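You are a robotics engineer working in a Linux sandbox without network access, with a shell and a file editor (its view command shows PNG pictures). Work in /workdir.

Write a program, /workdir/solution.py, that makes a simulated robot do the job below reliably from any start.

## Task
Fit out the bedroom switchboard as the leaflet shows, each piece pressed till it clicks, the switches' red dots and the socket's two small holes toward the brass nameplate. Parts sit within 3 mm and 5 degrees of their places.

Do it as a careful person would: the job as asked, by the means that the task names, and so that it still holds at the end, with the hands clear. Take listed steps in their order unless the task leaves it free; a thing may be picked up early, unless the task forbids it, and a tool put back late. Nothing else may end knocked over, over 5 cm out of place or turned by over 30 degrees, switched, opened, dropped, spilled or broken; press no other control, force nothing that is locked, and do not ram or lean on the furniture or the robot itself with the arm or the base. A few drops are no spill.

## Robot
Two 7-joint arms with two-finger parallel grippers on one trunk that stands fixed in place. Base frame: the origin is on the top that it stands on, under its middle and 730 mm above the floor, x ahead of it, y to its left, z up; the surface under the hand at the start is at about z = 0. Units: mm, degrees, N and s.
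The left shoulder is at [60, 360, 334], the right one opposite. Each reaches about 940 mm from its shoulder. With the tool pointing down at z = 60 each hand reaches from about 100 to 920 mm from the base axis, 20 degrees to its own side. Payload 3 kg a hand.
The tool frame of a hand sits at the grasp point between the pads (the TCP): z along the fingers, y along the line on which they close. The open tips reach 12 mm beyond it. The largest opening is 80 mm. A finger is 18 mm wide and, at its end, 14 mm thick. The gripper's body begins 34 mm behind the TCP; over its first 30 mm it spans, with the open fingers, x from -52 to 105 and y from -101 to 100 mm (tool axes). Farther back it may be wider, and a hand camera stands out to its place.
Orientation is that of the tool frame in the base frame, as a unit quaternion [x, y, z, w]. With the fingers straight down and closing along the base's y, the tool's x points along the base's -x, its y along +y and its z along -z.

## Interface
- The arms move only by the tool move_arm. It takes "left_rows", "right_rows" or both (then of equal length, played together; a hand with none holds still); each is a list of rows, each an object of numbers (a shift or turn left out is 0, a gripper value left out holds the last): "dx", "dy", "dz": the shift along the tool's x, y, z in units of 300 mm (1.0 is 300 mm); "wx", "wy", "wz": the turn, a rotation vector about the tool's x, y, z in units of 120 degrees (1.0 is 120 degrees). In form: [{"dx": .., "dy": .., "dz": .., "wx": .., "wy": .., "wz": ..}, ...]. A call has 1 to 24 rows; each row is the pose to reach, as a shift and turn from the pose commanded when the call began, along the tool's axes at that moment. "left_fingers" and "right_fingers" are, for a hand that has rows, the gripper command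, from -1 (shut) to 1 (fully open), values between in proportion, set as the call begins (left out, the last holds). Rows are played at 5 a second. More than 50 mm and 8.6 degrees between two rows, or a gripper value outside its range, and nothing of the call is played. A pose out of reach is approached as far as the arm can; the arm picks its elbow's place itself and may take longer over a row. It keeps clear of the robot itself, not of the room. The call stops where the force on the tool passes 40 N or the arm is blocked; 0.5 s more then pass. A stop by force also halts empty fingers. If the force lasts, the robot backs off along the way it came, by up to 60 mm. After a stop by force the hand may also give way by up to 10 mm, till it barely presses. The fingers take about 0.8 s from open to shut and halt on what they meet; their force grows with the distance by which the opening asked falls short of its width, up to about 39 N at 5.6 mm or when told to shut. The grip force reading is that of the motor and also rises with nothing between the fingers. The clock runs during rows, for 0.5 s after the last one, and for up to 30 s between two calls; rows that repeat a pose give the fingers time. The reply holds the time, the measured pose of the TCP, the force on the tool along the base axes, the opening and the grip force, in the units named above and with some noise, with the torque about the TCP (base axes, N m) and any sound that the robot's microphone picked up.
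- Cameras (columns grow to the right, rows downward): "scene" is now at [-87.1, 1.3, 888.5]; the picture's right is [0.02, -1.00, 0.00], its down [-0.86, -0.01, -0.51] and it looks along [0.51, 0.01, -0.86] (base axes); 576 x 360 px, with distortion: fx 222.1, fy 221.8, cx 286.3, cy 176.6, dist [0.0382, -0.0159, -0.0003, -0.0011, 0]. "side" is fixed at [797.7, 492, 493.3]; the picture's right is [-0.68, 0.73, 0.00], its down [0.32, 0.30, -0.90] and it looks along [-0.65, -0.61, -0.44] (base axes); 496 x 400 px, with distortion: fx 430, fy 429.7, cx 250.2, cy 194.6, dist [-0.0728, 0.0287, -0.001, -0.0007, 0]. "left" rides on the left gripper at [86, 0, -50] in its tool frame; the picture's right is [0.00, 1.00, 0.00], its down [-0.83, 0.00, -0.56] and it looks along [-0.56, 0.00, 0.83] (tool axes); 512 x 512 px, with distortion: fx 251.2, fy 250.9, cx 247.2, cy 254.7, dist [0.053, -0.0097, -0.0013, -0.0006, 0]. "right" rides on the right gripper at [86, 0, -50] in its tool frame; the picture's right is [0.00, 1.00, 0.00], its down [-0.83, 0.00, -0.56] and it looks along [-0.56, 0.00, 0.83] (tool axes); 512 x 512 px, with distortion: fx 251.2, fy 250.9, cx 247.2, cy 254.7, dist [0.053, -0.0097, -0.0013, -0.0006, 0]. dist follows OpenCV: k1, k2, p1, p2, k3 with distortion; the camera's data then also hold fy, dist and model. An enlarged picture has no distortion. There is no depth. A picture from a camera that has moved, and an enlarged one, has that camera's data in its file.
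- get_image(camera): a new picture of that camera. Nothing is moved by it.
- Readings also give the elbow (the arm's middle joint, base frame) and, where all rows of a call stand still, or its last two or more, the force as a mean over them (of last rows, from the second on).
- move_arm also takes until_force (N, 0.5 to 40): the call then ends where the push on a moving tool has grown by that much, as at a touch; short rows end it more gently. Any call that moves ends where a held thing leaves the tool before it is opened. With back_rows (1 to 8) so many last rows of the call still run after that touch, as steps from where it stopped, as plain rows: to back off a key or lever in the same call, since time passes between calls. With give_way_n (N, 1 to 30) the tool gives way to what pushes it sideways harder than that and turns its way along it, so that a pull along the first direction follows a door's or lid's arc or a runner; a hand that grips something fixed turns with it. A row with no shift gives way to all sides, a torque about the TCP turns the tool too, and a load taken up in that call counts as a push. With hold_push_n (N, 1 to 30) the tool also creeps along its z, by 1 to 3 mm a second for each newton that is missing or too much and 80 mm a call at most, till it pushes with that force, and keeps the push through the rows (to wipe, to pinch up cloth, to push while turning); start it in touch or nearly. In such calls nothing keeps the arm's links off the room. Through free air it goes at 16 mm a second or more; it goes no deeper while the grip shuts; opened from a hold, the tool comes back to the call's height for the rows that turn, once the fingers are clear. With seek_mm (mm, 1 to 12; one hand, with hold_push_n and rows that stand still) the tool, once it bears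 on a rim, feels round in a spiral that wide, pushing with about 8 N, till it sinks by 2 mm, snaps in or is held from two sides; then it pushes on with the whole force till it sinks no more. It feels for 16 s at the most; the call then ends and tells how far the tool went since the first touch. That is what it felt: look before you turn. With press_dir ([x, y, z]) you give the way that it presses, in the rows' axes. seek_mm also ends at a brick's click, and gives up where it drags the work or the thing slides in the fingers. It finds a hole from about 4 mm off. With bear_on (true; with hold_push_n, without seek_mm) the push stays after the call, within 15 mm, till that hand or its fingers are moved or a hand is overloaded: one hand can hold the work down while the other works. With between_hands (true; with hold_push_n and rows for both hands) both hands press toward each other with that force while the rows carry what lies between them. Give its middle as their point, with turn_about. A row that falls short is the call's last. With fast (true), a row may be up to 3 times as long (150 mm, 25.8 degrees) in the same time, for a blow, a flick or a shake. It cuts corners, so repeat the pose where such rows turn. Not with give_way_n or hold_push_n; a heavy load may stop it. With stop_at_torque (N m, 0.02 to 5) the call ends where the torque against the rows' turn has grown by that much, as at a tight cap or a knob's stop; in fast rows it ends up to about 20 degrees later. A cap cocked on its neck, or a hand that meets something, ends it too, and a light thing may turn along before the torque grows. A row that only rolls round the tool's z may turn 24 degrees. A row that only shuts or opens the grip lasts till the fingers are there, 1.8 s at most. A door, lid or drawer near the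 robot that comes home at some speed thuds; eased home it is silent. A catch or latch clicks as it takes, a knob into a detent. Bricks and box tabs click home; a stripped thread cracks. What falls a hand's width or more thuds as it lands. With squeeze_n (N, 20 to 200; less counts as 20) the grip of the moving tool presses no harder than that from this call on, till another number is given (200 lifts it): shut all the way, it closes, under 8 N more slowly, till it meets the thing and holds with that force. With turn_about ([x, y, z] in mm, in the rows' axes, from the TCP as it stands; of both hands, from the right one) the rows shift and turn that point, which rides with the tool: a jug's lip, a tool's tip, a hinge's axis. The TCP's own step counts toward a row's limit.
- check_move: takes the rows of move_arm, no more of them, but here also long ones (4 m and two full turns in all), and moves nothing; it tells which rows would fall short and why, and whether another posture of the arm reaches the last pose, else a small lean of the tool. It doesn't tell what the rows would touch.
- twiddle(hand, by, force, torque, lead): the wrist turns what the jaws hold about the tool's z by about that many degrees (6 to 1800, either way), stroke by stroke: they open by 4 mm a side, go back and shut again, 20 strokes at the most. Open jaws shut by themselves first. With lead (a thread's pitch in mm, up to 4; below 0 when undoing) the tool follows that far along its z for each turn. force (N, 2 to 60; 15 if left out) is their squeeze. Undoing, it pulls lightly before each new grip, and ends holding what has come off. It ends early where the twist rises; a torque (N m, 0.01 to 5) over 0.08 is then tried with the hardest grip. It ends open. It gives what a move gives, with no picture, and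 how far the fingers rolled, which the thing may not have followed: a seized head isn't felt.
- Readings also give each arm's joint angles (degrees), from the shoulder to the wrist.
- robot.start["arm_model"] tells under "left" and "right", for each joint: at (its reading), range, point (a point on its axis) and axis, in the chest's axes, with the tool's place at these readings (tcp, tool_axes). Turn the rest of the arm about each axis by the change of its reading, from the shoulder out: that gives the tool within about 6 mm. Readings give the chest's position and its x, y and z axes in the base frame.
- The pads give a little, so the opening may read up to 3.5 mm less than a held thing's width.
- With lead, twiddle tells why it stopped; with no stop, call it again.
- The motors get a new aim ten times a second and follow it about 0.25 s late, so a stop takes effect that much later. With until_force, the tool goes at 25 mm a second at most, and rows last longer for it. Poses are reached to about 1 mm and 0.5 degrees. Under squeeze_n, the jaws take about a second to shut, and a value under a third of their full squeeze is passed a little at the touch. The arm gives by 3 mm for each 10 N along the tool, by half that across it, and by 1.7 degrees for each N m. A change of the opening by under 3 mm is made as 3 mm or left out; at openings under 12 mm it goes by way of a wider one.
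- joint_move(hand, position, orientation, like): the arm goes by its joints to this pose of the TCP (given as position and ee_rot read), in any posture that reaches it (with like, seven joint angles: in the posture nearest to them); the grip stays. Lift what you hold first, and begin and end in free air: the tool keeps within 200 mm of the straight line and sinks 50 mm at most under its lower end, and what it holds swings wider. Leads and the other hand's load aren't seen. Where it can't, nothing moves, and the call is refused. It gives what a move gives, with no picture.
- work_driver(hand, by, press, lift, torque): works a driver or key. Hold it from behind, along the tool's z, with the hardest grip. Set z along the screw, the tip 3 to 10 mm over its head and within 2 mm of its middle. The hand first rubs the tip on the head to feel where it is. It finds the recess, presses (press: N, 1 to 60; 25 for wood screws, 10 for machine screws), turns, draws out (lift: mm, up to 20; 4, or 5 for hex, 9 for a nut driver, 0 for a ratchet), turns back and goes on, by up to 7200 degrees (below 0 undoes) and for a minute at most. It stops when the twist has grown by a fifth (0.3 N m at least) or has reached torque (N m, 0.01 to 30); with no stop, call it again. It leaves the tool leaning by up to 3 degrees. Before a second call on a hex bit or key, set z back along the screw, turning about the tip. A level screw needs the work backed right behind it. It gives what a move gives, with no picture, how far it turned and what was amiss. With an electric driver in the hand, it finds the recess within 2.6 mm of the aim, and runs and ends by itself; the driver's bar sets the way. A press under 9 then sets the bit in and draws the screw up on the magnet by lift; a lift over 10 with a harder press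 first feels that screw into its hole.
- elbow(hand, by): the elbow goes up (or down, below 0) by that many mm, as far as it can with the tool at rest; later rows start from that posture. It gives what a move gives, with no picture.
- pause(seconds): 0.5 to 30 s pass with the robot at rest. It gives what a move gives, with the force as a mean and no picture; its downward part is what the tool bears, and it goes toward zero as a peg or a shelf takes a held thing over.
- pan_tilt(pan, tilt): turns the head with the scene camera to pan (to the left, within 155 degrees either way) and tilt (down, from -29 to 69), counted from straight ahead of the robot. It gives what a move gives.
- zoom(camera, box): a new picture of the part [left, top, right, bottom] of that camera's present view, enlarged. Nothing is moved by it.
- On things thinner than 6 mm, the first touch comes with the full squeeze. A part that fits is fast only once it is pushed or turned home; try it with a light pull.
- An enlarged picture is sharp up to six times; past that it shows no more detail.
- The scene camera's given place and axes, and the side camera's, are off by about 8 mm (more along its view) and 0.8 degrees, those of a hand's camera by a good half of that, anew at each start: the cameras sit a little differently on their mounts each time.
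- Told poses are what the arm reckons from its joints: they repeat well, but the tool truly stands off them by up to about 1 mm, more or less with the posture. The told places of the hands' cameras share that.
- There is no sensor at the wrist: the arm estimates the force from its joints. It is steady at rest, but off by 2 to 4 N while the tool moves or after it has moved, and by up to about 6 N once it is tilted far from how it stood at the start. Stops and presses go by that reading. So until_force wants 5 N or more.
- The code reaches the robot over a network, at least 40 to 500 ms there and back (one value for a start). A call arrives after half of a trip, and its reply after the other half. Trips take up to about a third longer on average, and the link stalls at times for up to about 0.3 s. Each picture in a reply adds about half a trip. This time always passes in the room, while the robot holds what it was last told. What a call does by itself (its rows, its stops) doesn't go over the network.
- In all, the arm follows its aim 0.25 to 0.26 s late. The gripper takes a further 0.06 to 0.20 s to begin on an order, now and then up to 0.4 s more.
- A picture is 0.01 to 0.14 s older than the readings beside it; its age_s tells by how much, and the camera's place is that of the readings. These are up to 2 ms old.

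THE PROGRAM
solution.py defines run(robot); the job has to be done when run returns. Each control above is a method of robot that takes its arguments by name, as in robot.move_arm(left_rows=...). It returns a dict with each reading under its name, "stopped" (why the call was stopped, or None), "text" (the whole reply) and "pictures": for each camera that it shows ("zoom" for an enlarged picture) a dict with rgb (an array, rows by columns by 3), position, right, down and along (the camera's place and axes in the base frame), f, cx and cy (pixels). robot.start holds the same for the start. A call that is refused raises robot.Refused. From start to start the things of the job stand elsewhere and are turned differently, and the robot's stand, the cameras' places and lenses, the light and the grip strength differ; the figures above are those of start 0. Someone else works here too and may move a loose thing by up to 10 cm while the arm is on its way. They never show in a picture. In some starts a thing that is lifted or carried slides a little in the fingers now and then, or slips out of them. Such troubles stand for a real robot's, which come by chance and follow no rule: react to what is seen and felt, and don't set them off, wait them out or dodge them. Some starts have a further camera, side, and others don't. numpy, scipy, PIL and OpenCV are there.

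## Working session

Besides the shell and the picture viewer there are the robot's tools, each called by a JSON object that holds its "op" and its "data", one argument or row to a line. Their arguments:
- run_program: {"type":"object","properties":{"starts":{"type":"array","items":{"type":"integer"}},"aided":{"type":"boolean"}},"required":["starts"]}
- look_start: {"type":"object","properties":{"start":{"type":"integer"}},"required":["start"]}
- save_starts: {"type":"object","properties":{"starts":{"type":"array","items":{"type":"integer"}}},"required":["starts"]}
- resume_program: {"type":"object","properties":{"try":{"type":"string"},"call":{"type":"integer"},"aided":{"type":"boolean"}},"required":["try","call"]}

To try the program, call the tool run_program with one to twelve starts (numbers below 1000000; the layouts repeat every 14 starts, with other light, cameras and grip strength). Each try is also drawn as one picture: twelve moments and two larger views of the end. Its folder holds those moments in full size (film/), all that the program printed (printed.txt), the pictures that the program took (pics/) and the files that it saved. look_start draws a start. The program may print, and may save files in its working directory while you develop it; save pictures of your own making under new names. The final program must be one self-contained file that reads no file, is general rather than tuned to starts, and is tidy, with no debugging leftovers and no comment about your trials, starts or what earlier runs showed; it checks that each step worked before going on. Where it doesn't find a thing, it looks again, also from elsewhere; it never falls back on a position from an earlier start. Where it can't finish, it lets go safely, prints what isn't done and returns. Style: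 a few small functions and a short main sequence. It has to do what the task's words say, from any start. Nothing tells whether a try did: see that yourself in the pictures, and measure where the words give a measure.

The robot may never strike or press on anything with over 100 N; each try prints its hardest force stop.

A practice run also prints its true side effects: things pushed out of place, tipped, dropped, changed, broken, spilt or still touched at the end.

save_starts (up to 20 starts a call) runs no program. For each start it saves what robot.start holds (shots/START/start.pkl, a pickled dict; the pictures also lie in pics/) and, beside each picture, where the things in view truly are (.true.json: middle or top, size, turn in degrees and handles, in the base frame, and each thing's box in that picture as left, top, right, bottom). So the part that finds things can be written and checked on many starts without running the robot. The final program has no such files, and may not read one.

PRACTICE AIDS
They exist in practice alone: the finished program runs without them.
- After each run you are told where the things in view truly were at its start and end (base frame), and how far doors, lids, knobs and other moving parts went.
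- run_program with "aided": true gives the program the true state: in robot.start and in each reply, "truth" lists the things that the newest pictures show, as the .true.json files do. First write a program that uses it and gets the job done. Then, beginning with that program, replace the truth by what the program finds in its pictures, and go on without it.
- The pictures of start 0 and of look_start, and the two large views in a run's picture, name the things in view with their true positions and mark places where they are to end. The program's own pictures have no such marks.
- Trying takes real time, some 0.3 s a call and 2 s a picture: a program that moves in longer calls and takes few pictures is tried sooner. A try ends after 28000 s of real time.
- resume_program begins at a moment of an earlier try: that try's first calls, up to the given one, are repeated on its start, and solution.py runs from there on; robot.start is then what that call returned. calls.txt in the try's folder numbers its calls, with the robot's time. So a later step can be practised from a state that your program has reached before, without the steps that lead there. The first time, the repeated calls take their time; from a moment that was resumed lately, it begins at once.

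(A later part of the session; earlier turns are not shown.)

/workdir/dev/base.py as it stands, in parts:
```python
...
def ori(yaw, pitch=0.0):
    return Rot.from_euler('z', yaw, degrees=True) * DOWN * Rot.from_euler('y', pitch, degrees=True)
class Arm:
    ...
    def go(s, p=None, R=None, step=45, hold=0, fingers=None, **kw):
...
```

{"op": "run_program", "data": {
  "starts": [0]
}}

```text
start 0: the program ran to its end; ended at 39 s after 74 calls; force stops 0; side effects: none; picture: runs/005_start0/film.png
truly, at the start (base frame, mm): empty switchboard middle [210.0, -84.0, 26.0], turned -91.0 degrees; indicator module middle [380.0, 245.0, 26.0], turned -90.0 degrees; bell module middle [210.0, 205.0, 26.0], turned -90.0 degrees; socket module middle [295.0, 255.0, 24.0], turned -90.0 degrees; regulator module middle [295.0, 155.0, 29.0], turned -90.0 degrees; switch module middle [210.0, 275.0, 27.0], turned -90.0 degrees; switch module middle [210.0, 135.0, 27.0], turned 90.0 degrees; switch module middle [380.0, 165.0, 27.0], turned -90.0 degrees; cover frame middle [306.0, -314.0, 21.0], turned 4.0 degrees; fan knob middle [253.0, -414.0, 17.0], turned -86.0 degrees; night light middle [398.0, -403.0, 45.0], turned -86.0 degrees; switchboard leaflet middle [557.0, -19.0, 133.0], turned -89.0 degrees; cover board middle [309.0, -359.0, 13.0], turned -86.0 degrees; module board middle [295.0, 205.0, 4.0], turned -90.0 degrees
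truly, at the end (base frame, mm): empty switchboard middle [210.0, -84.0, 26.0], turned -91.0 degrees; indicator module middle [380.0, 245.0, 26.0], turned -90.0 degrees; bell module middle [210.0, 205.0, 26.0], turned -90.0 degrees; socket module middle [295.0, 255.0, 24.0], turned -90.0 degrees; regulator module middle [295.0, 155.0, 29.0], turned -90.0 degrees; switch module middle [210.0, 275.0, 27.0], turned -90.0 degrees; switch module middle [210.0, 135.0, 27.0], turned 90.0 degrees; switch module middle [380.0, 165.0, 27.0], turned -90.0 degrees; cover frame middle [306.0, -314.0, 21.0], turned 4.0 degrees; fan knob middle [253.0, -414.0, 17.0], turned -86.0 degrees; night light middle [398.0, -403.0, 45.0], turned -86.0 degrees; switchboard leaflet middle [557.0, -19.0, 133.0], turned -89.0 degrees; module board middle [295.0, 205.0, 4.0], turned -90.0 degrees; cover board middle [309.0, -359.0, 13.0], turned -86.0 degrees
275] 55 every row is in reach
L [210, 205] 25 every row is in reach
L [210, 205] 35 every row is in reach
L [210, 205] 45 every row is in reach
L [210, 205] 55 every row is in reach
left t 34.2 aim [330.   0. 150.] err [-1.  -1.   0.8] rot [ 0.24 -0.08  0.16] F [-1.6  0.7  1.3] w 79.9 None []
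L [234, -318] 0 left: row 2, 3 (row 2: meet the robot's body; short by 35.0 mm and 0.0 degrees; no clear posture reaches from here; it does with the tool turned by [0.0, 30.0, 0.0] degrees about the base axes)
L [234, -318] -15 left: row 2, 3 (row 2: meet the robot's body; short by 24.0 mm and 0.0 degrees; no clear posture reaches from here; it does with the tool turned by [0.0, 29.0, -8.0] degrees about the base axes)
L [234, -318] -30 left: row 2, 3 (row 2: meet the robot's body; short by 16.0 mm and 0.0 degrees; no clear posture reaches from here; it does with the tool turned by [0.0, 13.0, -8.0] degrees about the base axes)
L [253, -414] 0 left: row 2, 3 (row 2: meet the other arm; short by 67.0 mm and 0.0 degrees; no clear posture reaches from here)
L [253, -414] -15 left: row 2, 3 (row 2: meet the robot's body; short by 49.0 mm and 0.0 degrees; no clear posture reaches from here; it does with the tool turned by [-11.0, 10.0, -3.0] degrees about the base axes)
L [253, -414] -30 left: row 2, 3 (row 2: meet the robot's body; short by 53.0 mm and 0.0 degrees; no clear posture reaches from here; it does with the tool turned by [0.0, 13.0, -8.0] degrees about the base axes)
L [243, -436] 0 left: row 2, 3 (row 2: meet the other arm; short by 98.0 mm and 0.0 degrees; no clear posture reaches from here)
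L [243, -436] -15 left: row 2, 3 (row 2: meet the robot's body; short by 83.0 mm and 0.0 degrees; no clear posture reaches from here)
L [243, -436] -30 left: row 2, 3 (row 2: meet the robot's body; short by 83.0 mm and 0.0 degrees; no clear posture reaches from here; it does with the tool turned by [-21.0, 18.0, -11.0] degrees about the base axes)
L [253, -498] 0 left: row 2, 3 (row 2: meet the other arm; short by 141.0 mm and 0.0 degrees; no clear posture reaches from here)
L [253, -498] -15 left: row 2, 3 (row 2: meet the other arm; short by 43.0 mm and 0.0 degrees; no clear posture reaches from here)
L [253, -498] -30 left: row 3 (row 3: meet the robot's body; short by 45.0 mm and 0.0 degrees; no clear posture reaches from here)
L [231, -208] every row is in reach
L [200, -220] every row is in reach
L [181, 118] every row is in reach
L [229, 108] every row is in reach
```

```bash
cd /workdir; cat $(ls -d runs/*_start0 | tail -1)/printed.txt | cut -c1-200 | head -52
```

```text
left t 4.0 aim [400. 620. 330.] err [ 0.6 -0.9  0. ] rot [-0.16 -0.28  0.2 ] F [-1.5  0.   1. ] w 79.9 None []
right t 7.7 aim [350. 150. 200.] err [ 0.2  0.  -0.5] rot [ 0.23  0.11 -0.11] F [ 1.5 -0.9  0.9] w 79.9 None []
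R [201, 386] 0 15 [-0.26  0.   -0.97] right: row 3 (row 3: meet the robot's body; short by 45.0 mm and 0.0 degrees; no clear posture reaches from here)
R [201, 386] 0 25 [-0.42  0.   -0.91] right: row 3 (row 3: meet the robot's body; short by 31.0 mm and 0.0 degrees; no clear posture reaches from here; it does with the tool turned by [19.0, 21.0, -9.
R [201, 386] 0 35 [-0.57  0.   -0.82] right: row 3 (row 3: meet the robot's body; short by 15.0 mm and 0.0 degrees; no clear posture reaches from here)
R [201, 386] 0 45 [-0.71  0.   -0.71] right: row 1, 2, 3 (row 1: the arm is stretched; short by 11.0 mm and 2.0 degrees; no clear posture reaches from here)
R [189, 331] 0 15 [-0.26  0.   -0.97] right: row 3 (row 3: meet the other arm; short by 53.0 mm and 0.0 degrees; no clear posture reaches from here)
R [189, 331] 0 25 [-0.42  0.   -0.91] right: row 3 (row 3: meet the robot's body; short by 31.0 mm and 0.0 degrees; no clear posture reaches from here; it does with the tool turned by [19.0, 21.0, -9.
R [189, 331] 0 35 [-0.57  0.   -0.82] right: row 3 (row 3: meet the robot's body; short by 20.0 mm and 0.0 degrees; no clear posture reaches from here; it does with the tool turned by [9.0, 11.0, -6.0
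R [189, 331] 0 45 [-0.71  0.   -0.71] right: row 3 (row 3: meet the robot's body; short by 7.0 mm and 0.0 degrees; no clear posture reaches from here; it does with the tool turned by [8.0, 11.0, -7.0]
R [206, 316] 0 15 [-0.26  0.   -0.97] right: row 3 (row 3: meet the robot's body; short by 45.0 mm and 0.0 degrees; no clear posture reaches from here; it does with the tool turned by [0.0, 30.0, 0.0]
R [206, 316] 0 25 [-0.42  0.   -0.91] right: row 3 (row 3: meet the robot's body; short by 31.0 mm and 0.0 degrees; no clear posture reaches from here; it does with the tool turned by [0.0, 15.0, 0.0]
R [206, 316] 0 35 [-0.57  0.   -0.82] every row is in reach
R [206, 316] 0 45 [-0.71  0.   -0.71] every row is in reach
R [231, -208] right: row 2, 3 (row 2: joint 4 at its end (1 is at the shoulder); short by 38.0 mm and 0.0 degrees; another posture of the arm reaches)
R [225, -174] right: row 2, 3 (row 2: joint 4 at its end (1 is at the shoulder); short by 12.0 mm and 0.0 degrees; another posture of the arm reaches)
R [220, -150] every row is in reach
R [210, -129] every row is in reach
R [200, -110] right: row 3 (row 3: joint 4 at its end (1 is at the shoulder); short by 8.0 mm and 0.0 degrees; another posture of the arm reaches)
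right t 16.3 aim [ 420. -360.  150.] err [-0.7  1.5 -1.7] rot [-0.34 -0.11  0.11] F [ 0.9  0.7 -0.7] w 79.9 None []
R [234, -318] 0 right: row 2, 3 (row 2: meet the robot's body; short by 71.0 mm and 0.0 degrees; no clear posture reaches from here; it does with the tool turned by [-26.0, 16.0, 0.0] degrees about th
R [234, -318] 15 right: row 3 (row 3: meet the robot's body; short by 22.0 mm and 0.0 degrees; no clear posture reaches from here; it does with the tool turned by [-12.0, 8.0, 3.0] degrees about the b
R [234, -318] 25 every row is in reach
R [234, -318] 35 every row is in reach
R [234, -318] 45 every row is in reach
R [253, -414] 0 right: row 2, 3 (row 2: joint 4 at its end (1 is at the shoulder); short by 32.0 mm and 0.0 degrees; no clear posture reaches from here; it does with the tool turned by [-7.0, 13.0, 0.
R [253, -414] 15 every row is in reach
R [253, -414] 25 every row is in reach
R [253, -414] 35 every row is in reach
R [253, -414] 45 every row is in reach
R [253, -498] 0 every row is in reach
R [253, -498] 15 every row is in reach
R [253, -498] 25 every row is in reach
R [253, -498] 35 every row is in reach
R [253, -498] 45 every row is in reach
right t 22.6 aim [ 400. -620.  330.] err [-0.8 -0.4  1.1] rot [0.03 0.11 0.02] F [-0.1  0.8 -1.2] w 79.9 None []
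left t 25.7 aim [420. 360. 150.] err [-0.2  0.8  1.1] rot [ 0.11  0.23 -0.34] F [-1.4 -0.2  1.1] w 79.9 None []
L [201, 386] 25 left: row 3 (row 3: meet the robot's body; short by 35.0 mm and 0.0 degrees; no clear posture reaches from here; it does with the tool turned by [-19.0, 21.0, 9.0] degrees about the ba
L [201, 386] 35 left: row 3 (row 3: joint 4 at its end (1 is at the shoulder); short by 21.0 mm and 0.0 degrees; no clear posture reaches from here; it does with the tool turned by [-9.0, 11.0, 6.0] d
L [201, 386] 45 every row is in reach
L [201, 386] 55 every row is in reach
L [189, 331] 25 left: row 3 (row 3: meet the robot's body; short by 55.0 mm and 0.0 degrees; no clear posture reaches from here; it does with the tool turned by [0.0, 30.0, 0.0] degrees about the base
L [189, 331] 35 left: row 3 (row 3: joint 4 at its end (1 is at the shoulder); short by 46.0 mm and 0.0 degrees; no clear posture reaches from here; it does with the tool turned by [0.0, 15.0, 0.0] de
L [189, 331] 45 left: row 3 (row 3: meet the robot's body; short by 9.0 mm and 0.0 degrees; no clear posture reaches from here; it does with the tool turned by [-7.0, 11.0, 7.0] degrees about the base
L [189, 331] 55 every row is in reach
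L [206, 316] 25 left: row 3 (row 3: meet the robot's body; short by 28.0 mm and 0.0 degrees; no clear posture reaches from here; it does with the tool turned by [0.0, 15.0, 0.0] degrees about the base
L [206, 316] 35 left: row 3 (row 3: joint 4 at its end (1 is at the shoulder); short by 6.0 mm and 0.0 degrees; no clear posture reaches from here; it does with the tool turned by [-9.0, 11.0, 6.0] de
L [206, 316] 45 every row is in reach
L [206, 316] 55 every row is in reach
L [210, 275] 25 every row is in reach
L [210, 275] 35 every row is in reach
L [210, 275] 45 every row is in reach
```

```bash
cd /workdir; cat >> dev/base.py <<'EOF'
SHOTS=[]
def proj(p,X):
    d=np.array(X,float)-p['position']; c=np.stack([d@p['right'],d@p['down'],d@p['along']],-1)
    return np.stack([p['f']*c[...,0]/c[...,2]+p['cx'],p['f']*c[...,1]/c[...,2]+p['cy']],-1)
def shot(a,tag,X=None,rad=40):
    box=[0,0,512,512]
    if X is not None:
        q=a.R.inv().apply(np.array(X,float)-a.p)-[86,0,-50]
        z=q@[-0.56,0,0.83]; u=247+251*q[1]/z; v=255+251*(q@[-0.83,0,-0.56])/z; h=min(max(251*rad/z,43),255)
        u=np.clip(u,h,512-h); v=np.clip(v,h,512-h); box=[float(x) for x in (u-h,v-h,u+h,v+h)]
    r=a.robot.zoom(camera=a.side,box=box); p=r['pictures']['zoom']
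    SHOTS.append(dict(p,tag=tag,side=a.side,p=a.p.copy(),q=a.R.as_quat(),box=box,truth=r.get('truth'),w=a.w))
    pickle.dump(SHOTS,open('shots.pkl','wb'))
    return p
def opening(mm): return mm/40-1
EOF
cat dev/base.py > solution.py; cat >> solution.py <<'EOF'
def run(robot):
    L, R = Arm(robot, 'left'), Arm(robot, 'right')
    R.go([400, -620, 330], ori(-30))
    L.go([350, 0, 300], ori(0))
    for p,y in (([230,-84,150],0),([230,-84,150],-45),([210,-84,150],-90),([210,-30,110],-90),([250,-84,150],-135),([210,-84,150],-180),([210,-84,100],-180),([210,-10,90],-180),([210,-160,90],-180)):
        L.go(p,ori(y),hold=1); shot(L,'board',[210,p[1],52],160 if p[2]>120 else 80)
    L.go([300,-50,150],ori(-90))
    L.go([380,165,100],ori(-90)); shot(L,'switch',[380,165,35],40)
    L.go([380,245,100],ori(-90)); shot(L,'ind',[380,245,35],40)
    L.go([380,165,100],ori(-90),fingers=opening(62))
    L.go([380,165,44],ori(-90),step=20,hold=1); shot(L,'pregrip',[380,165,35],60)
    r=L.go(hold=5,fingers=-1); print(r['text']); shot(L,'grip',[380,165,35],60)
    L.go([380,165,120]); shot(L,'held',[380,165,110],60)
    L.go([350,0,160],ori(-90))
    R.go([400,-400,250],ori(60,-20))
    R.go([350,-150,90],ori(90,-56)); shot(R,'side',[350,0,150],45)
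    L.go([350,0,160],ori(0)); shot(R,'side',[350,0,150],45)
    L.go([350,0,160],ori(-90))
    R.go([400,-400,250],ori(60,-20)); R.go([400, -620, 330], ori(-30))
    a=np.radians(-91); c=np.array([210,-84])+45*np.array([np.cos(a),np.sin(a)])
    L.go([*c,110],ori(-91)); L.go([*c,105],ori(-91),hold=1); shot(L,'over',[*c,65],60)
    for z in (95,85,78,72,68,66,64,63,62,61,60):
        r=L.go([*c,z],ori(-91),step=3,hold=2)
        print([l for l in r['text'].split('\n') if not l.startswith(('right','left_j','left_el','chest','head','left_pos','left_ee'))])
        if r['stopped']: break
    shot(L,'in',[*c,60],60)
    L.go(hold=4,fingers=opening(62)); L.go(L.p+[0,0,50]); shot(L,'after',[*c,60],60)
EOF
```

```text
(no output)
```

{"op": "run_program", "data": {
  "starts": [0],
  "aided": true
}}

```text
start 0: the program ran to its end; ended at 83 s after 57 calls; force stops 1, the hardest at 41 N; side effects: none; picture: runs/006_start0/film.png
truly, at the start (base frame, mm): empty switchboard middle [210.0, -84.0, 26.0], turned -91.0 degrees; indicator module middle [380.0, 245.0, 26.0], turned -90.0 degrees; bell module middle [210.0, 205.0, 26.0], turned -90.0 degrees; socket module middle [295.0, 255.0, 24.0], turned -90.0 degrees; regulator module middle [295.0, 155.0, 29.0], turned -90.0 degrees; switch module middle [210.0, 275.0, 27.0], turned -90.0 degrees; switch module middle [210.0, 135.0, 27.0], turned 90.0 degrees; switch module middle [380.0, 165.0, 27.0], turned -90.0 degrees; cover frame middle [306.0, -314.0, 21.0], turned 4.0 degrees; fan knob middle [253.0, -414.0, 17.0], turned -86.0 degrees; night light middle [398.0, -403.0, 45.0], turned -86.0 degrees; switchboard leaflet middle [557.0, -19.0, 133.0], turned -89.0 degrees; cover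 board middle [309.0, -359.0, 13.0], turned -86.0 degrees; module board middle [295.0, 205.0, 4.0], turned -90.0 degrees
truly, at the end (base frame, mm): empty switchboard middle [210.0, -82.0, 26.0], turned -91.0 degrees; indicator module middle [380.0, 245.0, 26.0], turned -90.0 degrees; bell module middle [210.0, 205.0, 26.0], turned -90.0 degrees; socket module middle [295.0, 255.0, 24.0], turned -90.0 degrees; regulator module middle [295.0, 155.0, 29.0], turned -90.0 degrees; switch module middle [210.0, 275.0, 27.0], turned -90.0 degrees; switch module middle [210.0, 135.0, 27.0], turned 90.0 degrees; switch module middle [209.0, -128.0, 51.0], turned -91.0 degrees; cover frame middle [306.0, -314.0, 21.0], turned 4.0 degrees; fan knob middle [253.0, -414.0, 17.0], turned -86.0 degrees; night light middle [398.0, -403.0, 45.0], turned -86.0 degrees; cover board middle [309.0, -359.0, 13.0], turned -86.0 degrees; switchboard leaflet middle [557.0, -19.0, 133.0], turned -89.0 degrees; module board middle [295.0, 205.0, 4.0], turned -90.0 degrees
ft_finger_force: 39.0', "left joints allow a turn about the tool's z of: [230.0, -170.0]"]
left t 72.9 aim [ 209.21 -128.99   68.  ] err [ 0.29 -0.21  0.7 ] rot [-0.16  0.   -0.19] F [-1.8 -0.5  9.6] w 44.3 None []
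['time: 72.9', 'left_contact_force: [-1.8, -0.5, 9.6]', 'left_mean force: [-1.98, 0.52, 11.76]', 'left_moment: [-0.09, 0.1, -0.02]', 'left_width: 44.3', 'left_finger_force: 39.2', "left joints allow a turn about the tool's z of: [230.0, -170.0]", 'heard: snap']
left t 74.3 aim [ 209.21 -128.99   66.  ] err [ 0.39 -0.01  2.  ] rot [ 0.08 -0.08  0.3 ] F [-2.9  2.2 16.2] w 44.3 None []
['time: 74.3', 'left_contact_force: [-2.9, 2.2, 16.2]', 'left_mean force: [-2.96, 2.2, 16.31]', 'left_moment: [-0.06, -0.01, 0.13]', 'left_width: 44.3', 'left_finger_force: 39.0', "left joints allow a turn about the tool's z of: [230.0, -170.0]"]
left t 75.9 aim [ 209.21 -128.99   64.  ] err [ 0.29 -0.01  3.9 ] rot [-0.08 -0.08  0.21] F [-1.5  4.7 22.2] w 44.3 None []
['time: 75.9', 'left_contact_force: [-1.5, 4.7, 22.2]', 'left_mean force: [-2.06, 5.83, 24.72]', 'left_moment: [-0.15, -0.28, 0.06]', 'left_width: 44.3', 'left_finger_force: 39.5', "left joints allow a turn about the tool's z of: [230.0, -170.0]"]
left t 77.5 aim [ 209.21 -128.99   63.  ] err [ 0.29 -0.11  4.7 ] rot [-0.16  0.   -0.03] F [-3.1 10.3 37.9] w 44.3 None []
['time: 77.5', 'left_contact_force: [-3.1, 10.3, 37.9]', 'left_mean force: [-3.14, 10.42, 37.87]', 'left_moment: [-0.02, 0.14, 0.04]', 'left_width: 44.3', 'left_finger_force: 38.7', "left joints allow a turn about the tool's z of: [230.0, -170.0]"]
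left t 78.5 aim [ 209.21 -128.99   62.  ] err [-0.11  0.09  3.5 ] rot [-0.16  0.   -0.11] F [-1.5  2.3  2.9] w 44.3 stopped in row 2 (left hand): the force on the tool passed its limit at 41 N (the readings are from after the stop); the commanded pose is now the measured one []
['time: 78.5', 'left_contact_force: [-1.5, 2.3, 2.9]', 'left_moment: [-0.05, -0.23, -0.07]', 'left_width: 44.3', 'left_finger_force: 38.9', "left joints allow a turn about the tool's z of: [230.0, -170.0]", 'stops so far: 1, the hardest at 41 N', 'stopped in row 2 (left hand): the force on the tool passed its limit at 41 N (the readings are from after the stop); the commanded pose is now the measured one']
left t 80.9 aim [ 209.1 -128.9   65.5] err [ 0.4 -0.6  1.4] rot [0. 0. 0.] F [-1.   0.1  1.1] w 61.9 None []
left t 82.1 aim [ 209.5 -129.5  116.9] err [-0.3  0.5 -0.6] rot [0. 0. 0.] F [-0.1 -1.6  1.4] w 61.9 None []
```

```bash
cd /workdir; cat > dev/sheet.py <<'EOF'
import sys,pickle,glob,numpy as np,cv2
run=sorted(glob.glob('runs/*'))[-1] if sys.argv[1]=='last' else glob.glob('runs/%s*'%sys.argv[1])[0]
S=pickle.load(open(run+'/shots.pkl','rb'))
idx=eval(sys.argv[2]) if len(sys.argv)>2 else range(len(S))
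n=int(sys.argv[3]) if len(sys.argv)>3 else 3
ims=[]
for i in idx:
    m=cv2.resize(S[i]['rgb'],(512,512)).copy(); cv2.putText(m,f"{i} {S[i]['tag']}",(5,20),0,.6,(255,255,0),2); ims.append(m)
while len(ims)%n: ims.append(ims[0]*0)
cv2.imwrite('pics/sheet.png',np.vstack([np.hstack(ims[i:i+n]) for i in range(0,len(ims),n)])[...,::-1])
print(run,len(S))
EOF
python3 dev/sheet.py last "[0,2,7]+list(range(11,len(S)))"; cat $(ls -d runs/* | tail -1)/printed.txt | cut -c1-200 | grep -E "^(left|right) t|width|finger" | sed -n 14,34p
```

```text
runs/006_start0 19
left t 31.1 aim [380. 245. 100.] err [0.4 0.1 0.1] rot [-0.16 -0.    0.  ] F [-1.4 -2.5  1.5] w 79.9 None []
left t 32.7 aim [380. 165. 100.] err [-0.3 -0.2  0.1] rot [-0.08  0.41  0.  ] F [0.2 1.5 1.5] w 61.9 None []
left t 34.2 aim [380. 165.  44.] err [-0.3 -0.5 -0.4] rot [ 0.   -0.16  0.  ] F [-1.3 -0.9  1. ] w 61.9 None []
left t 37.0 aim [379.7 164.5  43.6] err [0.  0.1 0.1] rot [0. 0. 0.] F [-1.4 -0.9  1.2] w 44.3 None []
left_width: 44.3
left_finger_force: 38.6
right_width: 79.9
right_finger_force: 0.1
left t 38.6 aim [380. 165. 120.] err [ 0.5 -0.5 -0.2] rot [-0.    0.   -0.16] F [-0.7  0.7  0.1] w 44.3 None []
left t 41.3 aim [350.   0. 160.] err [-0.3  1.4  0.1] rot [ 0.   -0.16  0.32] F [-1.5  1.1  2.1] w 44.3 None []
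right t 44.5 aim [ 400. -400.  250.] err [ 2.1  1.  -1.9] rot [-0.1   0.13 -0.03] F [ 0.9 -0.7  1.8] w 79.9 None []
right t 46.8 aim [ 350. -150.   90.] err [ 0.8 -0.3 -0.8] rot [0.4  0.3  0.24] F [ 0.7 -0.6  1.8] w 79.9 None []
left t 51.2 aim [350.   0. 160.] err [-0.1 -0.2  0.4] rot [0.   0.23 0.11] F [0.7 0.9 1.2] w 44.3 None []
left t 54.8 aim [350.   0. 160.] err [-0.4 -0.5  0.3] rot [-0.08  0.08 -0.16] F [-0.1  0.8  0.3] w 44.3 None []
right t 57.2 aim [ 400. -400.  250.] err [ 0.7 -0.9  0.2] rot [-0.   -0.08 -0.11] F [ 0.4  0.7 -0.1] w 79.9 None []
right t 60.4 aim [ 400. -620.  330.] err [ 0.  -0.7 -0.1] rot [-0.36 -0.02  0.13] F [ 0.8 -0.6  1.5] w 79.9 None []
left t 62.2 aim [ 209.21 -128.99  110.  ] err [-0.61 -0.31 -0.6 ] rot [ 0.    0.   -0.03] F [ 0.  -0.3  2. ] w 44.3 None []
left t 63.4 aim [ 209.21 -128.99  105.  ] err [0.29 0.89 0.4 ] rot [-0.16  0.   -0.03] F [-1.4 -0.5  2.1] w 44.3 None []
left t 66.0 aim [ 209.21 -128.99   95.  ] err [ 0.29 -0.11 -0.2 ] rot [-0.16  0.   -0.03] F [-1.9 -0.4  0.9] w 44.3 None []
['time: 66.0', 'left_contact_force: [-1.9, -0.4, 0.9]', 'left_mean force: [-1.9, -0.42, 0.78]', 'left_moment: [0.06, -0.08, -0.01]', 'left_width: 44.3', 'left_finger_force: 38.5', "left joints allow a
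left t 67.9 aim [ 209.21 -128.99   85.  ] err [ 0.09 -0.71  1.1 ] rot [ 0.4  -0.25 -0.11] F [ 0.5 -2.8  2.3] w 44.3 None []
```

View /workdir/pics/sheet.png

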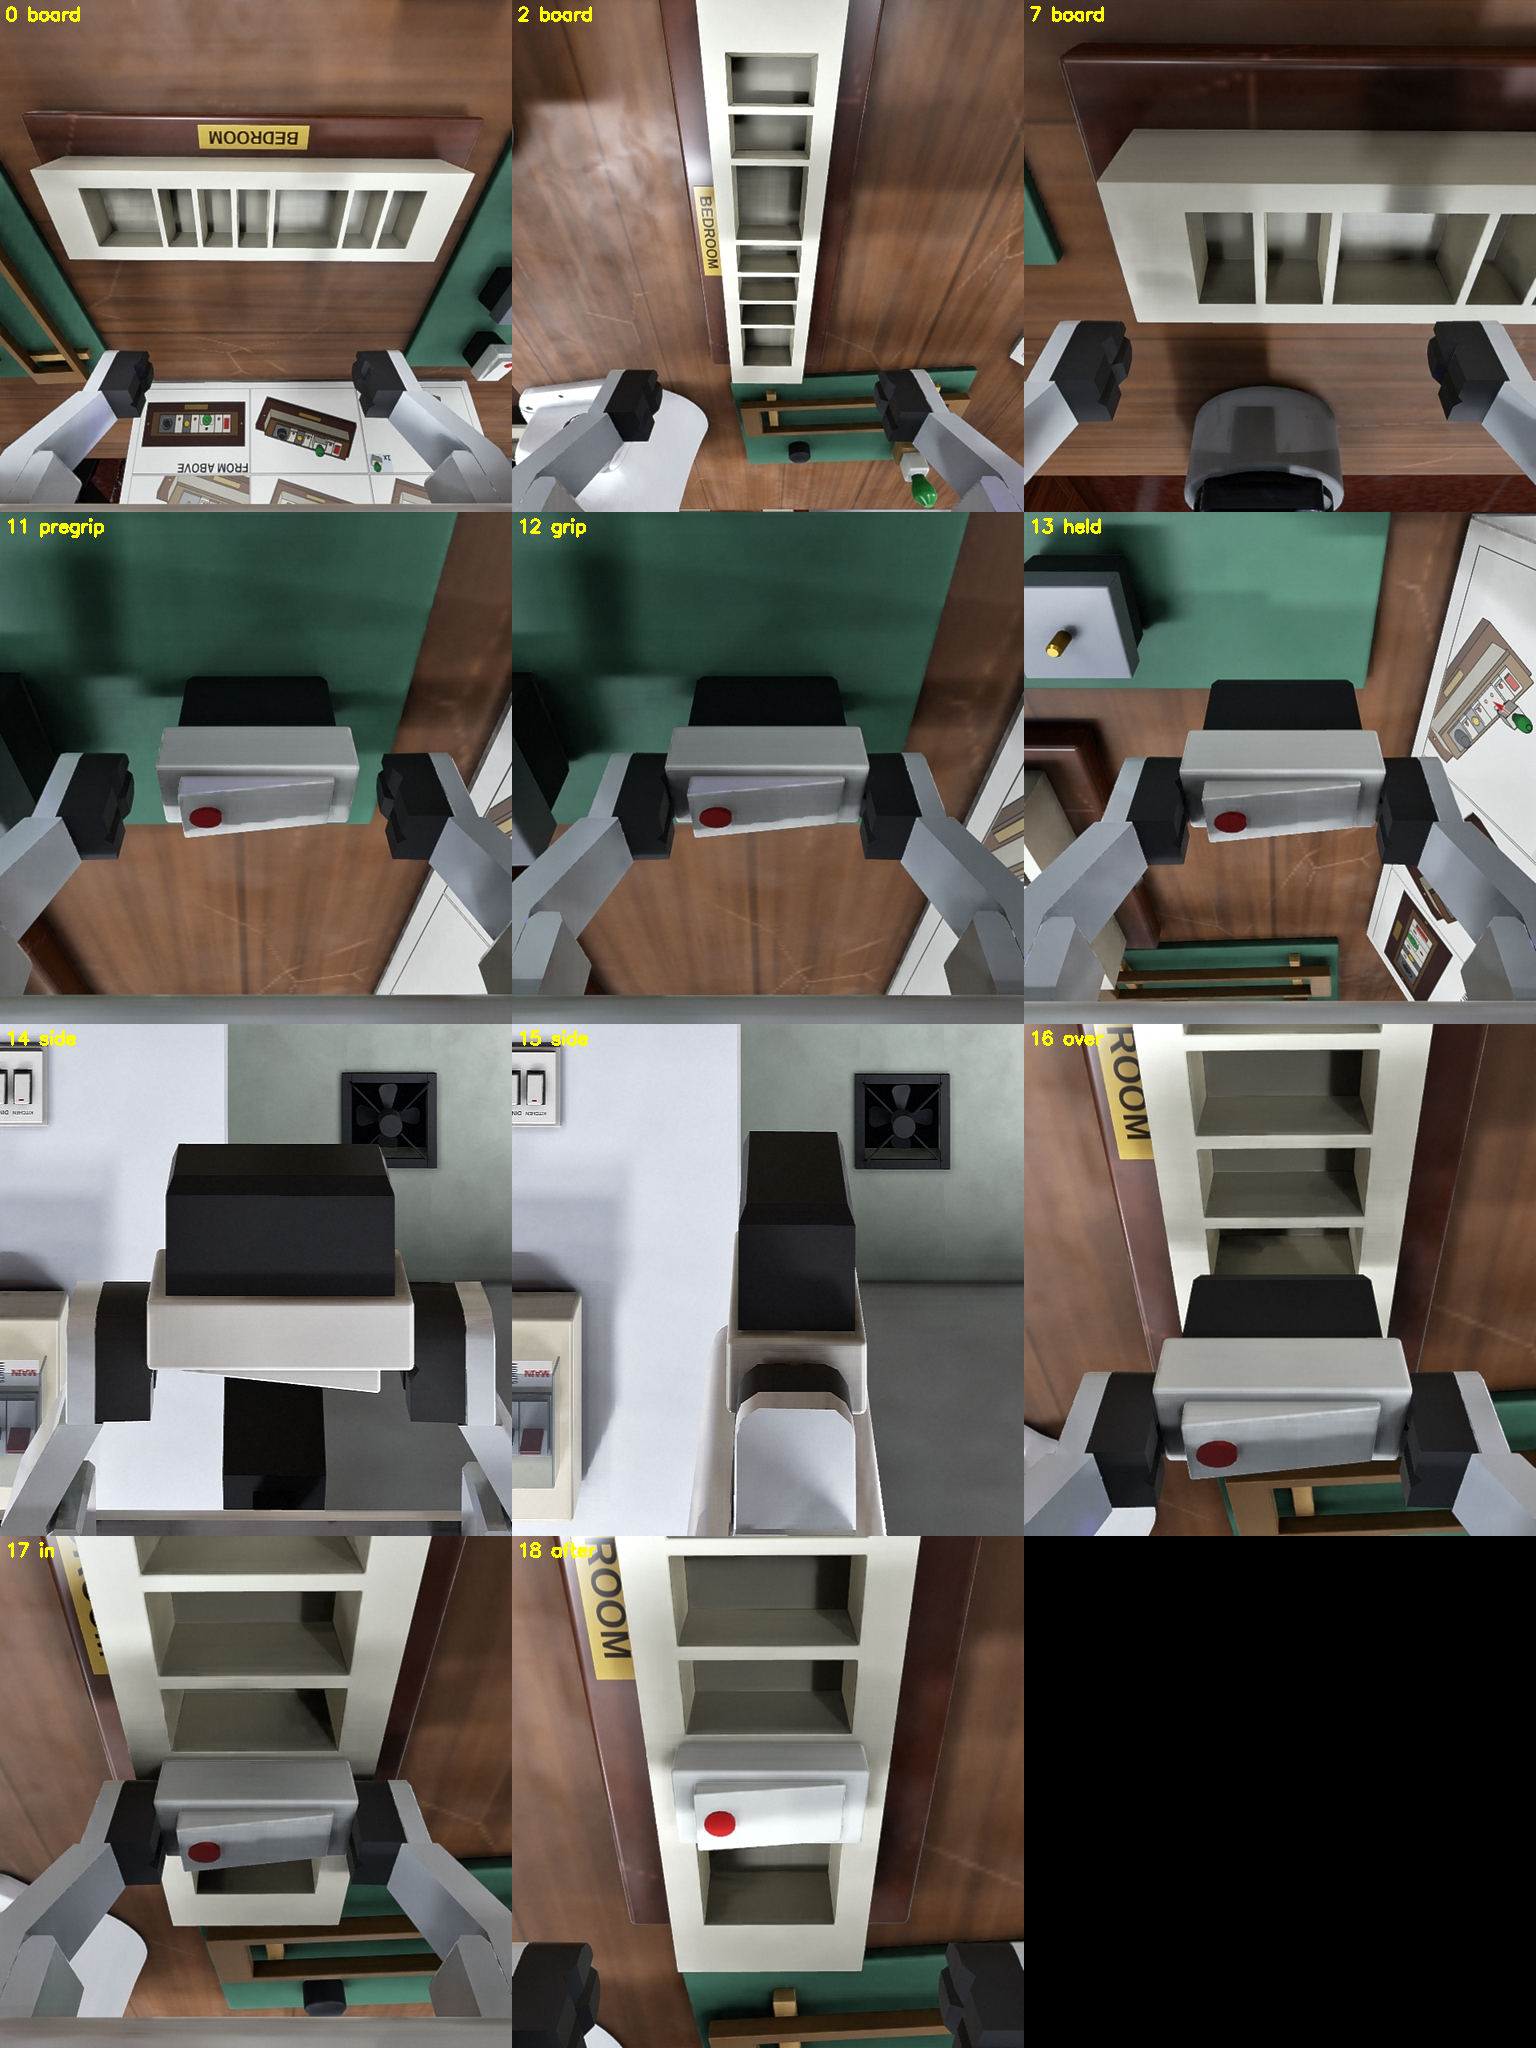

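```bash
cd /workdir; grep -E "^left t" runs/006_start0/printed.txt | tail -13 | cut -c1-130; cat > dev/ortho.py <<'EOF'
import sys,pickle,glob,numpy as np,cv2
from scipy.spatial.transform import Rotation as Rot
from scipy.optimize import least_squares
np.set_printoptions(precision=2, suppress=True, linewidth=200)
S=pickle.load(open(glob.glob('runs/006*')[0]+'/shots.pkl','rb'))
for s in S[:9]:
    R=Rot.from_quat(s['q']); print(R.inv().apply(s['position']-s['p']), R.inv().apply(s['along'])*100, R.inv().apply(s['right'])*100, s['f'],s['cx'],s['cy'],s['box'])
def proj(p,X):
    d=np.array(X,float)-p['position']; c=np.stack([d@p['right'],d@p['down'],d@p['along']],-1)
    return np.stack([p['f']*c[...,0]/c[...,2]+p['cx'],p['f']*c[...,1]/c[...,2]+p['cy']],-1)
a=np.radians(-91); ex=np.array([np.cos(a),np.sin(a),0]); ey=np.array([-np.sin(a),np.cos(a),0])
u,v=np.meshgrid(np.arange(-150,150,.2),np.arange(45,-45,-.2))
out=[]
for i in (0,5):
    m=proj(S[i],np.array([210,-84,52])+u[...,None]*ex+v[...,None]*ey).astype('f4'); o=cv2.remap(S[i]['rgb'],m[...,0],m[...,1],cv2.INTER_CUBIC); out.append(o)
    g=o.astype(float).mean(2)
    for prof,off,sg in ((g[200:250].mean(0),-150,1),(g[:,1150:1200].mean(1),45,-1)):
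        d=np.gradient(cv2.GaussianBlur(prof[None],(0,0),1.5)[0]); k=[j for j in range(2,len(d)-2) if abs(d[j])>4 and abs(d[j])==abs(d[j-2:j+3]).max()]
        print(np.array([off+sg*j*.2 for j in k]))
cv2.imwrite('pics/o.png',np.vstack(out)[...,::-1])
EOF
python3 dev/ortho.py
```

```text
left t 62.2 aim [ 209.21 -128.99  110.  ] err [-0.61 -0.31 -0.6 ] rot [ 0.    0.   -0.03] F [ 0.  -0.3  2. ] w 44.3 None []
left t 63.4 aim [ 209.21 -128.99  105.  ] err [0.29 0.89 0.4 ] rot [-0.16  0.   -0.03] F [-1.4 -0.5  2.1] w 44.3 None []
left t 66.0 aim [ 209.21 -128.99   95.  ] err [ 0.29 -0.11 -0.2 ] rot [-0.16  0.   -0.03] F [-1.9 -0.4  0.9] w 44.3 None []
left t 67.9 aim [ 209.21 -128.99   85.  ] err [ 0.09 -0.71  1.1 ] rot [ 0.4  -0.25 -0.11] F [ 0.5 -2.8  2.3] w 44.3 None []
left t 69.7 aim [ 209.21 -128.99   78.  ] err [-0.31 -0.11  0.1 ] rot [-0.08  0.24  0.3 ] F [ 1.  -2.5  4.3] w 44.3 None []
left t 71.4 aim [ 209.21 -128.99   72.  ] err [-0.51 -0.11  1.9 ] rot [-0.16  0.   -0.11] F [ 0.3 -0.8  9.7] w 44.3 None []
left t 72.9 aim [ 209.21 -128.99   68.  ] err [ 0.29 -0.21  0.7 ] rot [-0.16  0.   -0.19] F [-1.8 -0.5  9.6] w 44.3 None []
left t 74.3 aim [ 209.21 -128.99   66.  ] err [ 0.39 -0.01  2.  ] rot [ 0.08 -0.08  0.3 ] F [-2.9  2.2 16.2] w 44.3 None []
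left t 75.9 aim [ 209.21 -128.99   64.  ] err [ 0.29 -0.01  3.9 ] rot [-0.08 -0.08  0.21] F [-1.5  4.7 22.2] w 44.3 None []
left t 77.5 aim [ 209.21 -128.99   63.  ] err [ 0.29 -0.11  4.7 ] rot [-0.16  0.   -0.03] F [-3.1 10.3 37.9] w 44.3 None []
left t 78.5 aim [ 209.21 -128.99   62.  ] err [-0.11  0.09  3.5 ] rot [-0.16  0.   -0.11] F [-1.5  2.3  2.9] w 44.3 stopped in row
left t 80.9 aim [ 209.1 -128.9   65.5] err [ 0.4 -0.6  1.4] rot [0. 0. 0.] F [-1.   0.1  1.1] w 61.9 None []
left t 82.1 aim [ 209.5 -129.5  116.9] err [-0.3  0.5 -0.6] rot [0. 0. 0.] F [-0.1 -1.6  1.4] w 61.9 None []
[ 85.6   0.4 -51. ] [-56.09  -0.04  82.78] [  0.07 100.     0.09] 266.7 252.3 259.0 [0.0, 0.0, 501.1376199774768, 501.1376199774768]
[ 86.15   0.98 -50.84] [-56.21   0.01  82.72] [  0.11 100.     0.06] 271.5 256.8 263.7 [0.0, 0.0, 491.83080635603375, 491.83080635603375]
[ 86.8   0.3 -50.7] [-56.1   -0.01  82.79] [  0.28 100.     0.2 ] 284.3 255.7 272.2 [12.640956810476183, 3.7934710931892255, 481.35904318952385, 472.51155747223686]
[ 86.37   0.67 -50.88] [-56.24  -0.04  82.7 ] [  0.03 100.     0.07] 446.9 255.0 220.8 [101.46263803488048, 128.97578799829068, 393.567256162831, 421.0804061262412]
[ 87.06   0.32 -50.77] [-56.31  -0.02  82.63] [  0.18 100.     0.15] 308.1 291.7 237.3 [0.0, 55.302832252331626, 430.4046543570517, 485.7074866093833]
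[ 86.9   -0.4  -50.75] [-56.29   0.11  82.66] [  0.24 100.     0.03] 283.4 255.6 272.0 [12.0869365008339, 3.204830398374213, 482.23275069240253, 473.3506445899429]
[ 86.7   -0.33 -51.07] [-56.36  -0.    82.6 ] [  0.04 100.     0.04] 422.5 256.3 204.2 [91.86912387188207, 131.65622348183112, 401.71606173353393, 441.50316134348293]
[ 86.5  -0.3 -50.8] [-56.38  -0.17  82.6 ] [  0.03 100.     0.22] 397.4 255.3 184.5 [82.2084682356255, 136.7121759198614, 412.7177819504, 467.22148963463593]
[ 87.3  -0.8 -50.9] [-56.39   0.12  82.59] [  0.05 100.    -0.11] 393.5 255.0 187.3 [80.6705937422752, 133.69357437409718, 414.4760259361775, 467.4990065679995]
[-136.8 -132.6 -123.6 -100.8  -88.   -81.4  -78.   -68.2  -58.6  -55.4  -16.4  -13.4  -10.2   -8.6    3.8    8.     9.4   12.6   24.    28.2   32.    35.2   44.2   48.    54.6   57.8   83.4   87.4
   99.8  122.8  133.8  138. ]
[ 36.6  26.4 -13.  -23.  -30.6]
[-137.6 -124.2 -101.2  -89.   -82.   -78.6  -69.   -59.2  -56.   -16.6  -13.8  -10.6    3.8    7.6    9.2   12.4   24.    27.6   31.8   35.    44.2   54.6   57.6   86.8   99.8  122.6  135.4  139.4]
[ 37.6  26.6  16.4 -23.2 -33. ]
```

```bash
cd /workdir; cat dev/base.py > solution.py; cat >> solution.py <<'EOF'
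def run(robot):
    L, R = Arm(robot, 'left'), Arm(robot, 'right')
    r=robot.zoom(camera='left',box=[0,0,512,512]); print(r.keys()); r=robot.get_image(camera='left'); print(r.keys())
    L.go([250, 720, 330], ori(60))
    R.go([350, -150, 250], ori(0))
    for p,y in (([230,-84,150],0),([230,-84,150],45),([210,-84,150],90),([250,-84,150],135),([210,-84,150],180),([230,-40,100],180)):
        R.go(p,ori(y),hold=1); shot(R,'board',[210,p[1],52],160 if p[2]>120 else 80)
    R.go([300,-50,150],ori(90))
    for n,c in (('reg',[295,155]),('sock',[295,255]),('bell',[210,205]),('ind',[380,245]),('sw',[380,165])):
        for y in (90,0):
            R.go([c[0]+(0 if y else 20),c[1],100],ori(y),hold=1); shot(R,n,[*c,30],42)
    R.go([380,-100,150],ori(0))
    R.go([360,-314,150],ori(0),hold=1); shot(R,'frame',[306,-314,20],150)
    R.go([360,-314,150],ori(90),hold=1); shot(R,'frame',[306,-314,20],150)
    R.go([398,-403,130],ori(90),hold=1); shot(R,'light',[398,-403,45],50)
    R.go([398,-403,130],ori(4),hold=1); shot(R,'light',[398,-403,45],50)
    R.go([398,-403,42],ori(4),step=20,hold=1); shot(R,'light',[398,-403,45],55)
    R.go(hold=5,fingers=-1); r=R.go([398,-403,110],step=10); print(r['text']); shot(R,'lightheld',[398,-403,110],55)
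    R.go([380,-300,160]); R.go([350,-50,160],ori(90))
    L.go([400,400,250],ori(-60,-20)); L.go([350,100,100],ori(-90,-56)); shot(L,'side',[350,-50,155],50)
    R.go([350,-50,160],ori(0)); shot(L,'side',[350,-50,155],50)
    R.go([398,-403,160],ori(4)); R.go([398,-403,70],ori(4),hold=1);R.go([398,-403,42],ori(4),step=5,hold=1); R.go(hold=5,fingers=1); R.go([398,-403,130])
    o=ori(-15,20); R.go([280,-420,90],o,fingers=opening(55),hold=1); shot(R,'knob',[253,-414,17],35)
    R.go([253,-414,23],o,step=20,hold=1); R.go(hold=5,fingers=-1); R.go([280,-420,90],o); shot(R,'knobheld',R.p,45)
    R.go([380,-300,160]); R.go([350,-50,160],ori(90,20)); shot(L,'side',[350,-50,155],35)
    R.go([350,-50,160],ori(90,-30)); shot(L,'side',[350,-50,155],35)
    R.go([380,-300,160],o); R.go([280,-420,90],o); R.go([253,-414,23.5],o,step=20,hold=1); R.go(hold=5,fingers=1); R.go([300,-420,120],o)
    R.go([356,-310.5,100],ori(4)); R.go([356,-310.5,26],ori(4),step=20,hold=1); R.go(hold=5,fingers=-1); R.go([356,-310.5,100],step=20); shot(R,'frameheld')
    R.go([380,-300,170]); R.go([330,-80,170],ori(0)); shot(L,'side',[280,-80,165],140); shot(L,'side',[380,-80,165],50)
    R.go([356,-310.5,170],ori(4)); R.go([356,-310.5,27],ori(4),step=20,hold=1); R.go(hold=5,fingers=1); R.go([356,-310.5,150])
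EOF
```

```text
(no output)
```

{"op": "run_program", "data": {
  "starts": [0],
  "aided": true
}}

```text
start 0: the program ran to its end; ended at 167 s after 92 calls; force stops 0; side effects: none; picture: runs/007_start0/film.png
truly, at the start (base frame, mm): empty switchboard middle [210.0, -84.0, 26.0], turned -91.0 degrees; indicator module middle [380.0, 245.0, 26.0], turned -90.0 degrees; bell module middle [210.0, 205.0, 26.0], turned -90.0 degrees; socket module middle [295.0, 255.0, 24.0], turned -90.0 degrees; regulator module middle [295.0, 155.0, 29.0], turned -90.0 degrees; switch module middle [210.0, 275.0, 27.0], turned -90.0 degrees; switch module middle [210.0, 135.0, 27.0], turned 90.0 degrees; switch module middle [380.0, 165.0, 27.0], turned -90.0 degrees; cover frame middle [306.0, -314.0, 21.0], turned 4.0 degrees; fan knob middle [253.0, -414.0, 17.0], turned -86.0 degrees; night light middle [398.0, -403.0, 45.0], turned -86.0 degrees; switchboard leaflet middle [557.0, -19.0, 133.0], turned -89.0 degrees; cover board middle [309.0, -359.0, 13.0], turned -86.0 degrees; module board middle [295.0, 205.0, 4.0], turned -90.0 degrees
truly, at the end (base frame, mm): empty switchboard middle [210.0, -84.0, 26.0], turned -91.0 degrees; indicator module middle [380.0, 245.0, 26.0], turned -90.0 degrees; bell module middle [210.0, 205.0, 26.0], turned -90.0 degrees; socket module middle [295.0, 255.0, 24.0], turned -90.0 degrees; regulator module middle [295.0, 155.0, 29.0], turned -90.0 degrees; switch module middle [210.0, 275.0, 27.0], turned -90.0 degrees; switch module middle [210.0, 135.0, 27.0], turned 90.0 degrees; switch module middle [380.0, 165.0, 27.0], turned -90.0 degrees; cover frame middle [305.0, -315.0, 21.0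], turned 4.0 degrees; fan knob middle [344.0, -419.0, 17.0], turned -86.0 degrees; night light middle [398.0, -403.0, 45.0], turned -86.0 degrees; module board middle [295.0, 205.0, 4.0], turned -90.0 degrees; cover board middle [309.0, -359.0, 13.0], turned -86.0 degrees; switchboard leaflet middle [557.0, -19.0, 133.0], turned -89.0 degrees
ht t 112.4 aim [ 280. -420.   90.] err [0.1 0.3 0.1] rot [-0.27  0.02  0.01] F [1. 0. 1.] w 55.4 None []
right t 117.6 aim [ 253. -414.   23.] err [ 0.6 -0.2 -0.6] rot [-0.2  -0.11  0.14] F [1.2 0.1 0.1] w 55.4 None []
right t 120.1 aim [ 253.6 -414.2   22.4] err [-0.2  0.1 -0.1] rot [0. 0. 0.] F [1.1 0.1 0. ] w 0.0 None []
right t 121.8 aim [ 280. -420.   90.] err [0.7 0.3 0.3] rot [ 0.71  0.12 -0.18] F [ 0.3  1.4 -0.8] w 0.0 None []
right t 123.7 aim [ 380. -300.  160.] err [-0.7 -0.6  1.5] rot [-0.11  0.03 -0.01] F [0.1 0.3 1.1] w 0.0 None []
right t 127.3 aim [350. -50. 160.] err [ 1.   0.3 -0.1] rot [ 0.41 -0.05 -0.01] F [ 0.4 -0.8  1.1] w 0.0 None []
right t 129.9 aim [350. -50. 160.] err [-0.3 -0.4  0.8] rot [ 0.1  -0.18  0.39] F [0.8 1.4 1.4] w 0.0 None []
right t 134.1 aim [ 380. -300.  160.] err [ 0.9  0.1 -0.4] rot [ 0.04  0.22 -0.28] F [ 0.9  0.2 -0.3] w 0.0 None []
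right t 135.7 aim [ 280. -420.   90.] err [-0.7  0.1  0. ] rot [-0.19  0.36 -0.21] F [0.2 1.8 0.3] w 0.0 None []
right t 137.7 aim [ 253.  -414.    23.5] err [ 0.8 -0.7 -0.3] rot [ 0.32 -0.43  0.33] F [1.1 2.2 1. ] w 0.0 None []
right t 140.2 aim [ 253.8 -414.7   23.2] err [0.  0.1 0. ] rot [0. 0. 0.] F [1.2 2.2 1. ] w 79.9 None []
right t 142.1 aim [ 300. -420.  120.] err [-0.3  0.3  0.4] rot [-0.05  0.1   0.16] F [1.7 1.3 0.7] w 79.9 None []
right t 143.7 aim [ 356.  -310.5  100. ] err [-0.7 -0.1  0. ] rot [-0.11 -0.    0.22] F [-0.7 -0.2  0.1] w 79.9 None []
right t 145.7 aim [ 356.  -310.5   26. ] err [ 0.4 -0.6 -0.2] rot [ 0.23 -0.11 -0.36] F [-0.2 -0.5  1.8] w 79.9 None []
right t 148.1 aim [ 356.4 -311.1   25.8] err [-0.1 -0.1  0.1] rot [0. 0. 0.] F [-0.8  1.5  5.9] w 59.0 None []
right t 149.8 aim [ 356.  -310.5  100. ] err [0.1 0.6 0. ] rot [-0.    0.11 -0.  ] F [-0.5  0.3 -1.3] w 59.0 None []
right t 152.2 aim [ 380. -300.  170.] err [ 0.1 -0.7  0. ] rot [ 0.   -0.11  0.  ] F [ 1.6 -0.2 -1.5] w 59.0 None []
right t 154.1 aim [330. -80. 170.] err [0.5 0.7 0.4] rot [ 0.11 -0.11 -0.11] F [ 1.3 -1.4 -0.2] w 59.0 None []
right t 157.6 aim [ 356.  -310.5  170. ] err [-0.9  0.3 -0.7] rot [-0.23 -0.01  0.33] F [ 0.5 -1.3 -1.1] w 59.0 None []
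right t 161.4 aim [ 356.  -310.5   27. ] err [-0.5 -0.9 -0.2] rot [-0.    0.11 -0.24] F [-0.2  0.6 -0.7] w 59.0 None []
right t 163.6 aim [ 355.5 -311.4   26.8] err [-0.1  0.  -0.1] rot [0. 0. 0.] F [-0.3  0.6 -0.2] w 79.9 None []
right t 166.6 aim [ 356.  -310.5  150. ] err [ 0.2  0.1 -0.1] rot [0.11 0.   0.  ] F [1.  0.  0.5] w 79.9 None []
```

```bash
cd /workdir; python3 dev/sheet.py last "[16,17,18,20,21,22,23,24,25,26,27,28,29,30]" 4; head -2 $(ls -d runs/* | tail -1)/printed.txt;  grep -E "heard|stopped in" $(ls -d runs/* | tail -1)/printed.txt
```

```text
runs/007_start0 31
dict_keys(['stopped', 'text', '1.04 times; it has an f, cx and cy of its own', 'truth', 'pictures'])
dict_keys(['stopped', 'text', 'taken', 'truth', 'pictures'])
```

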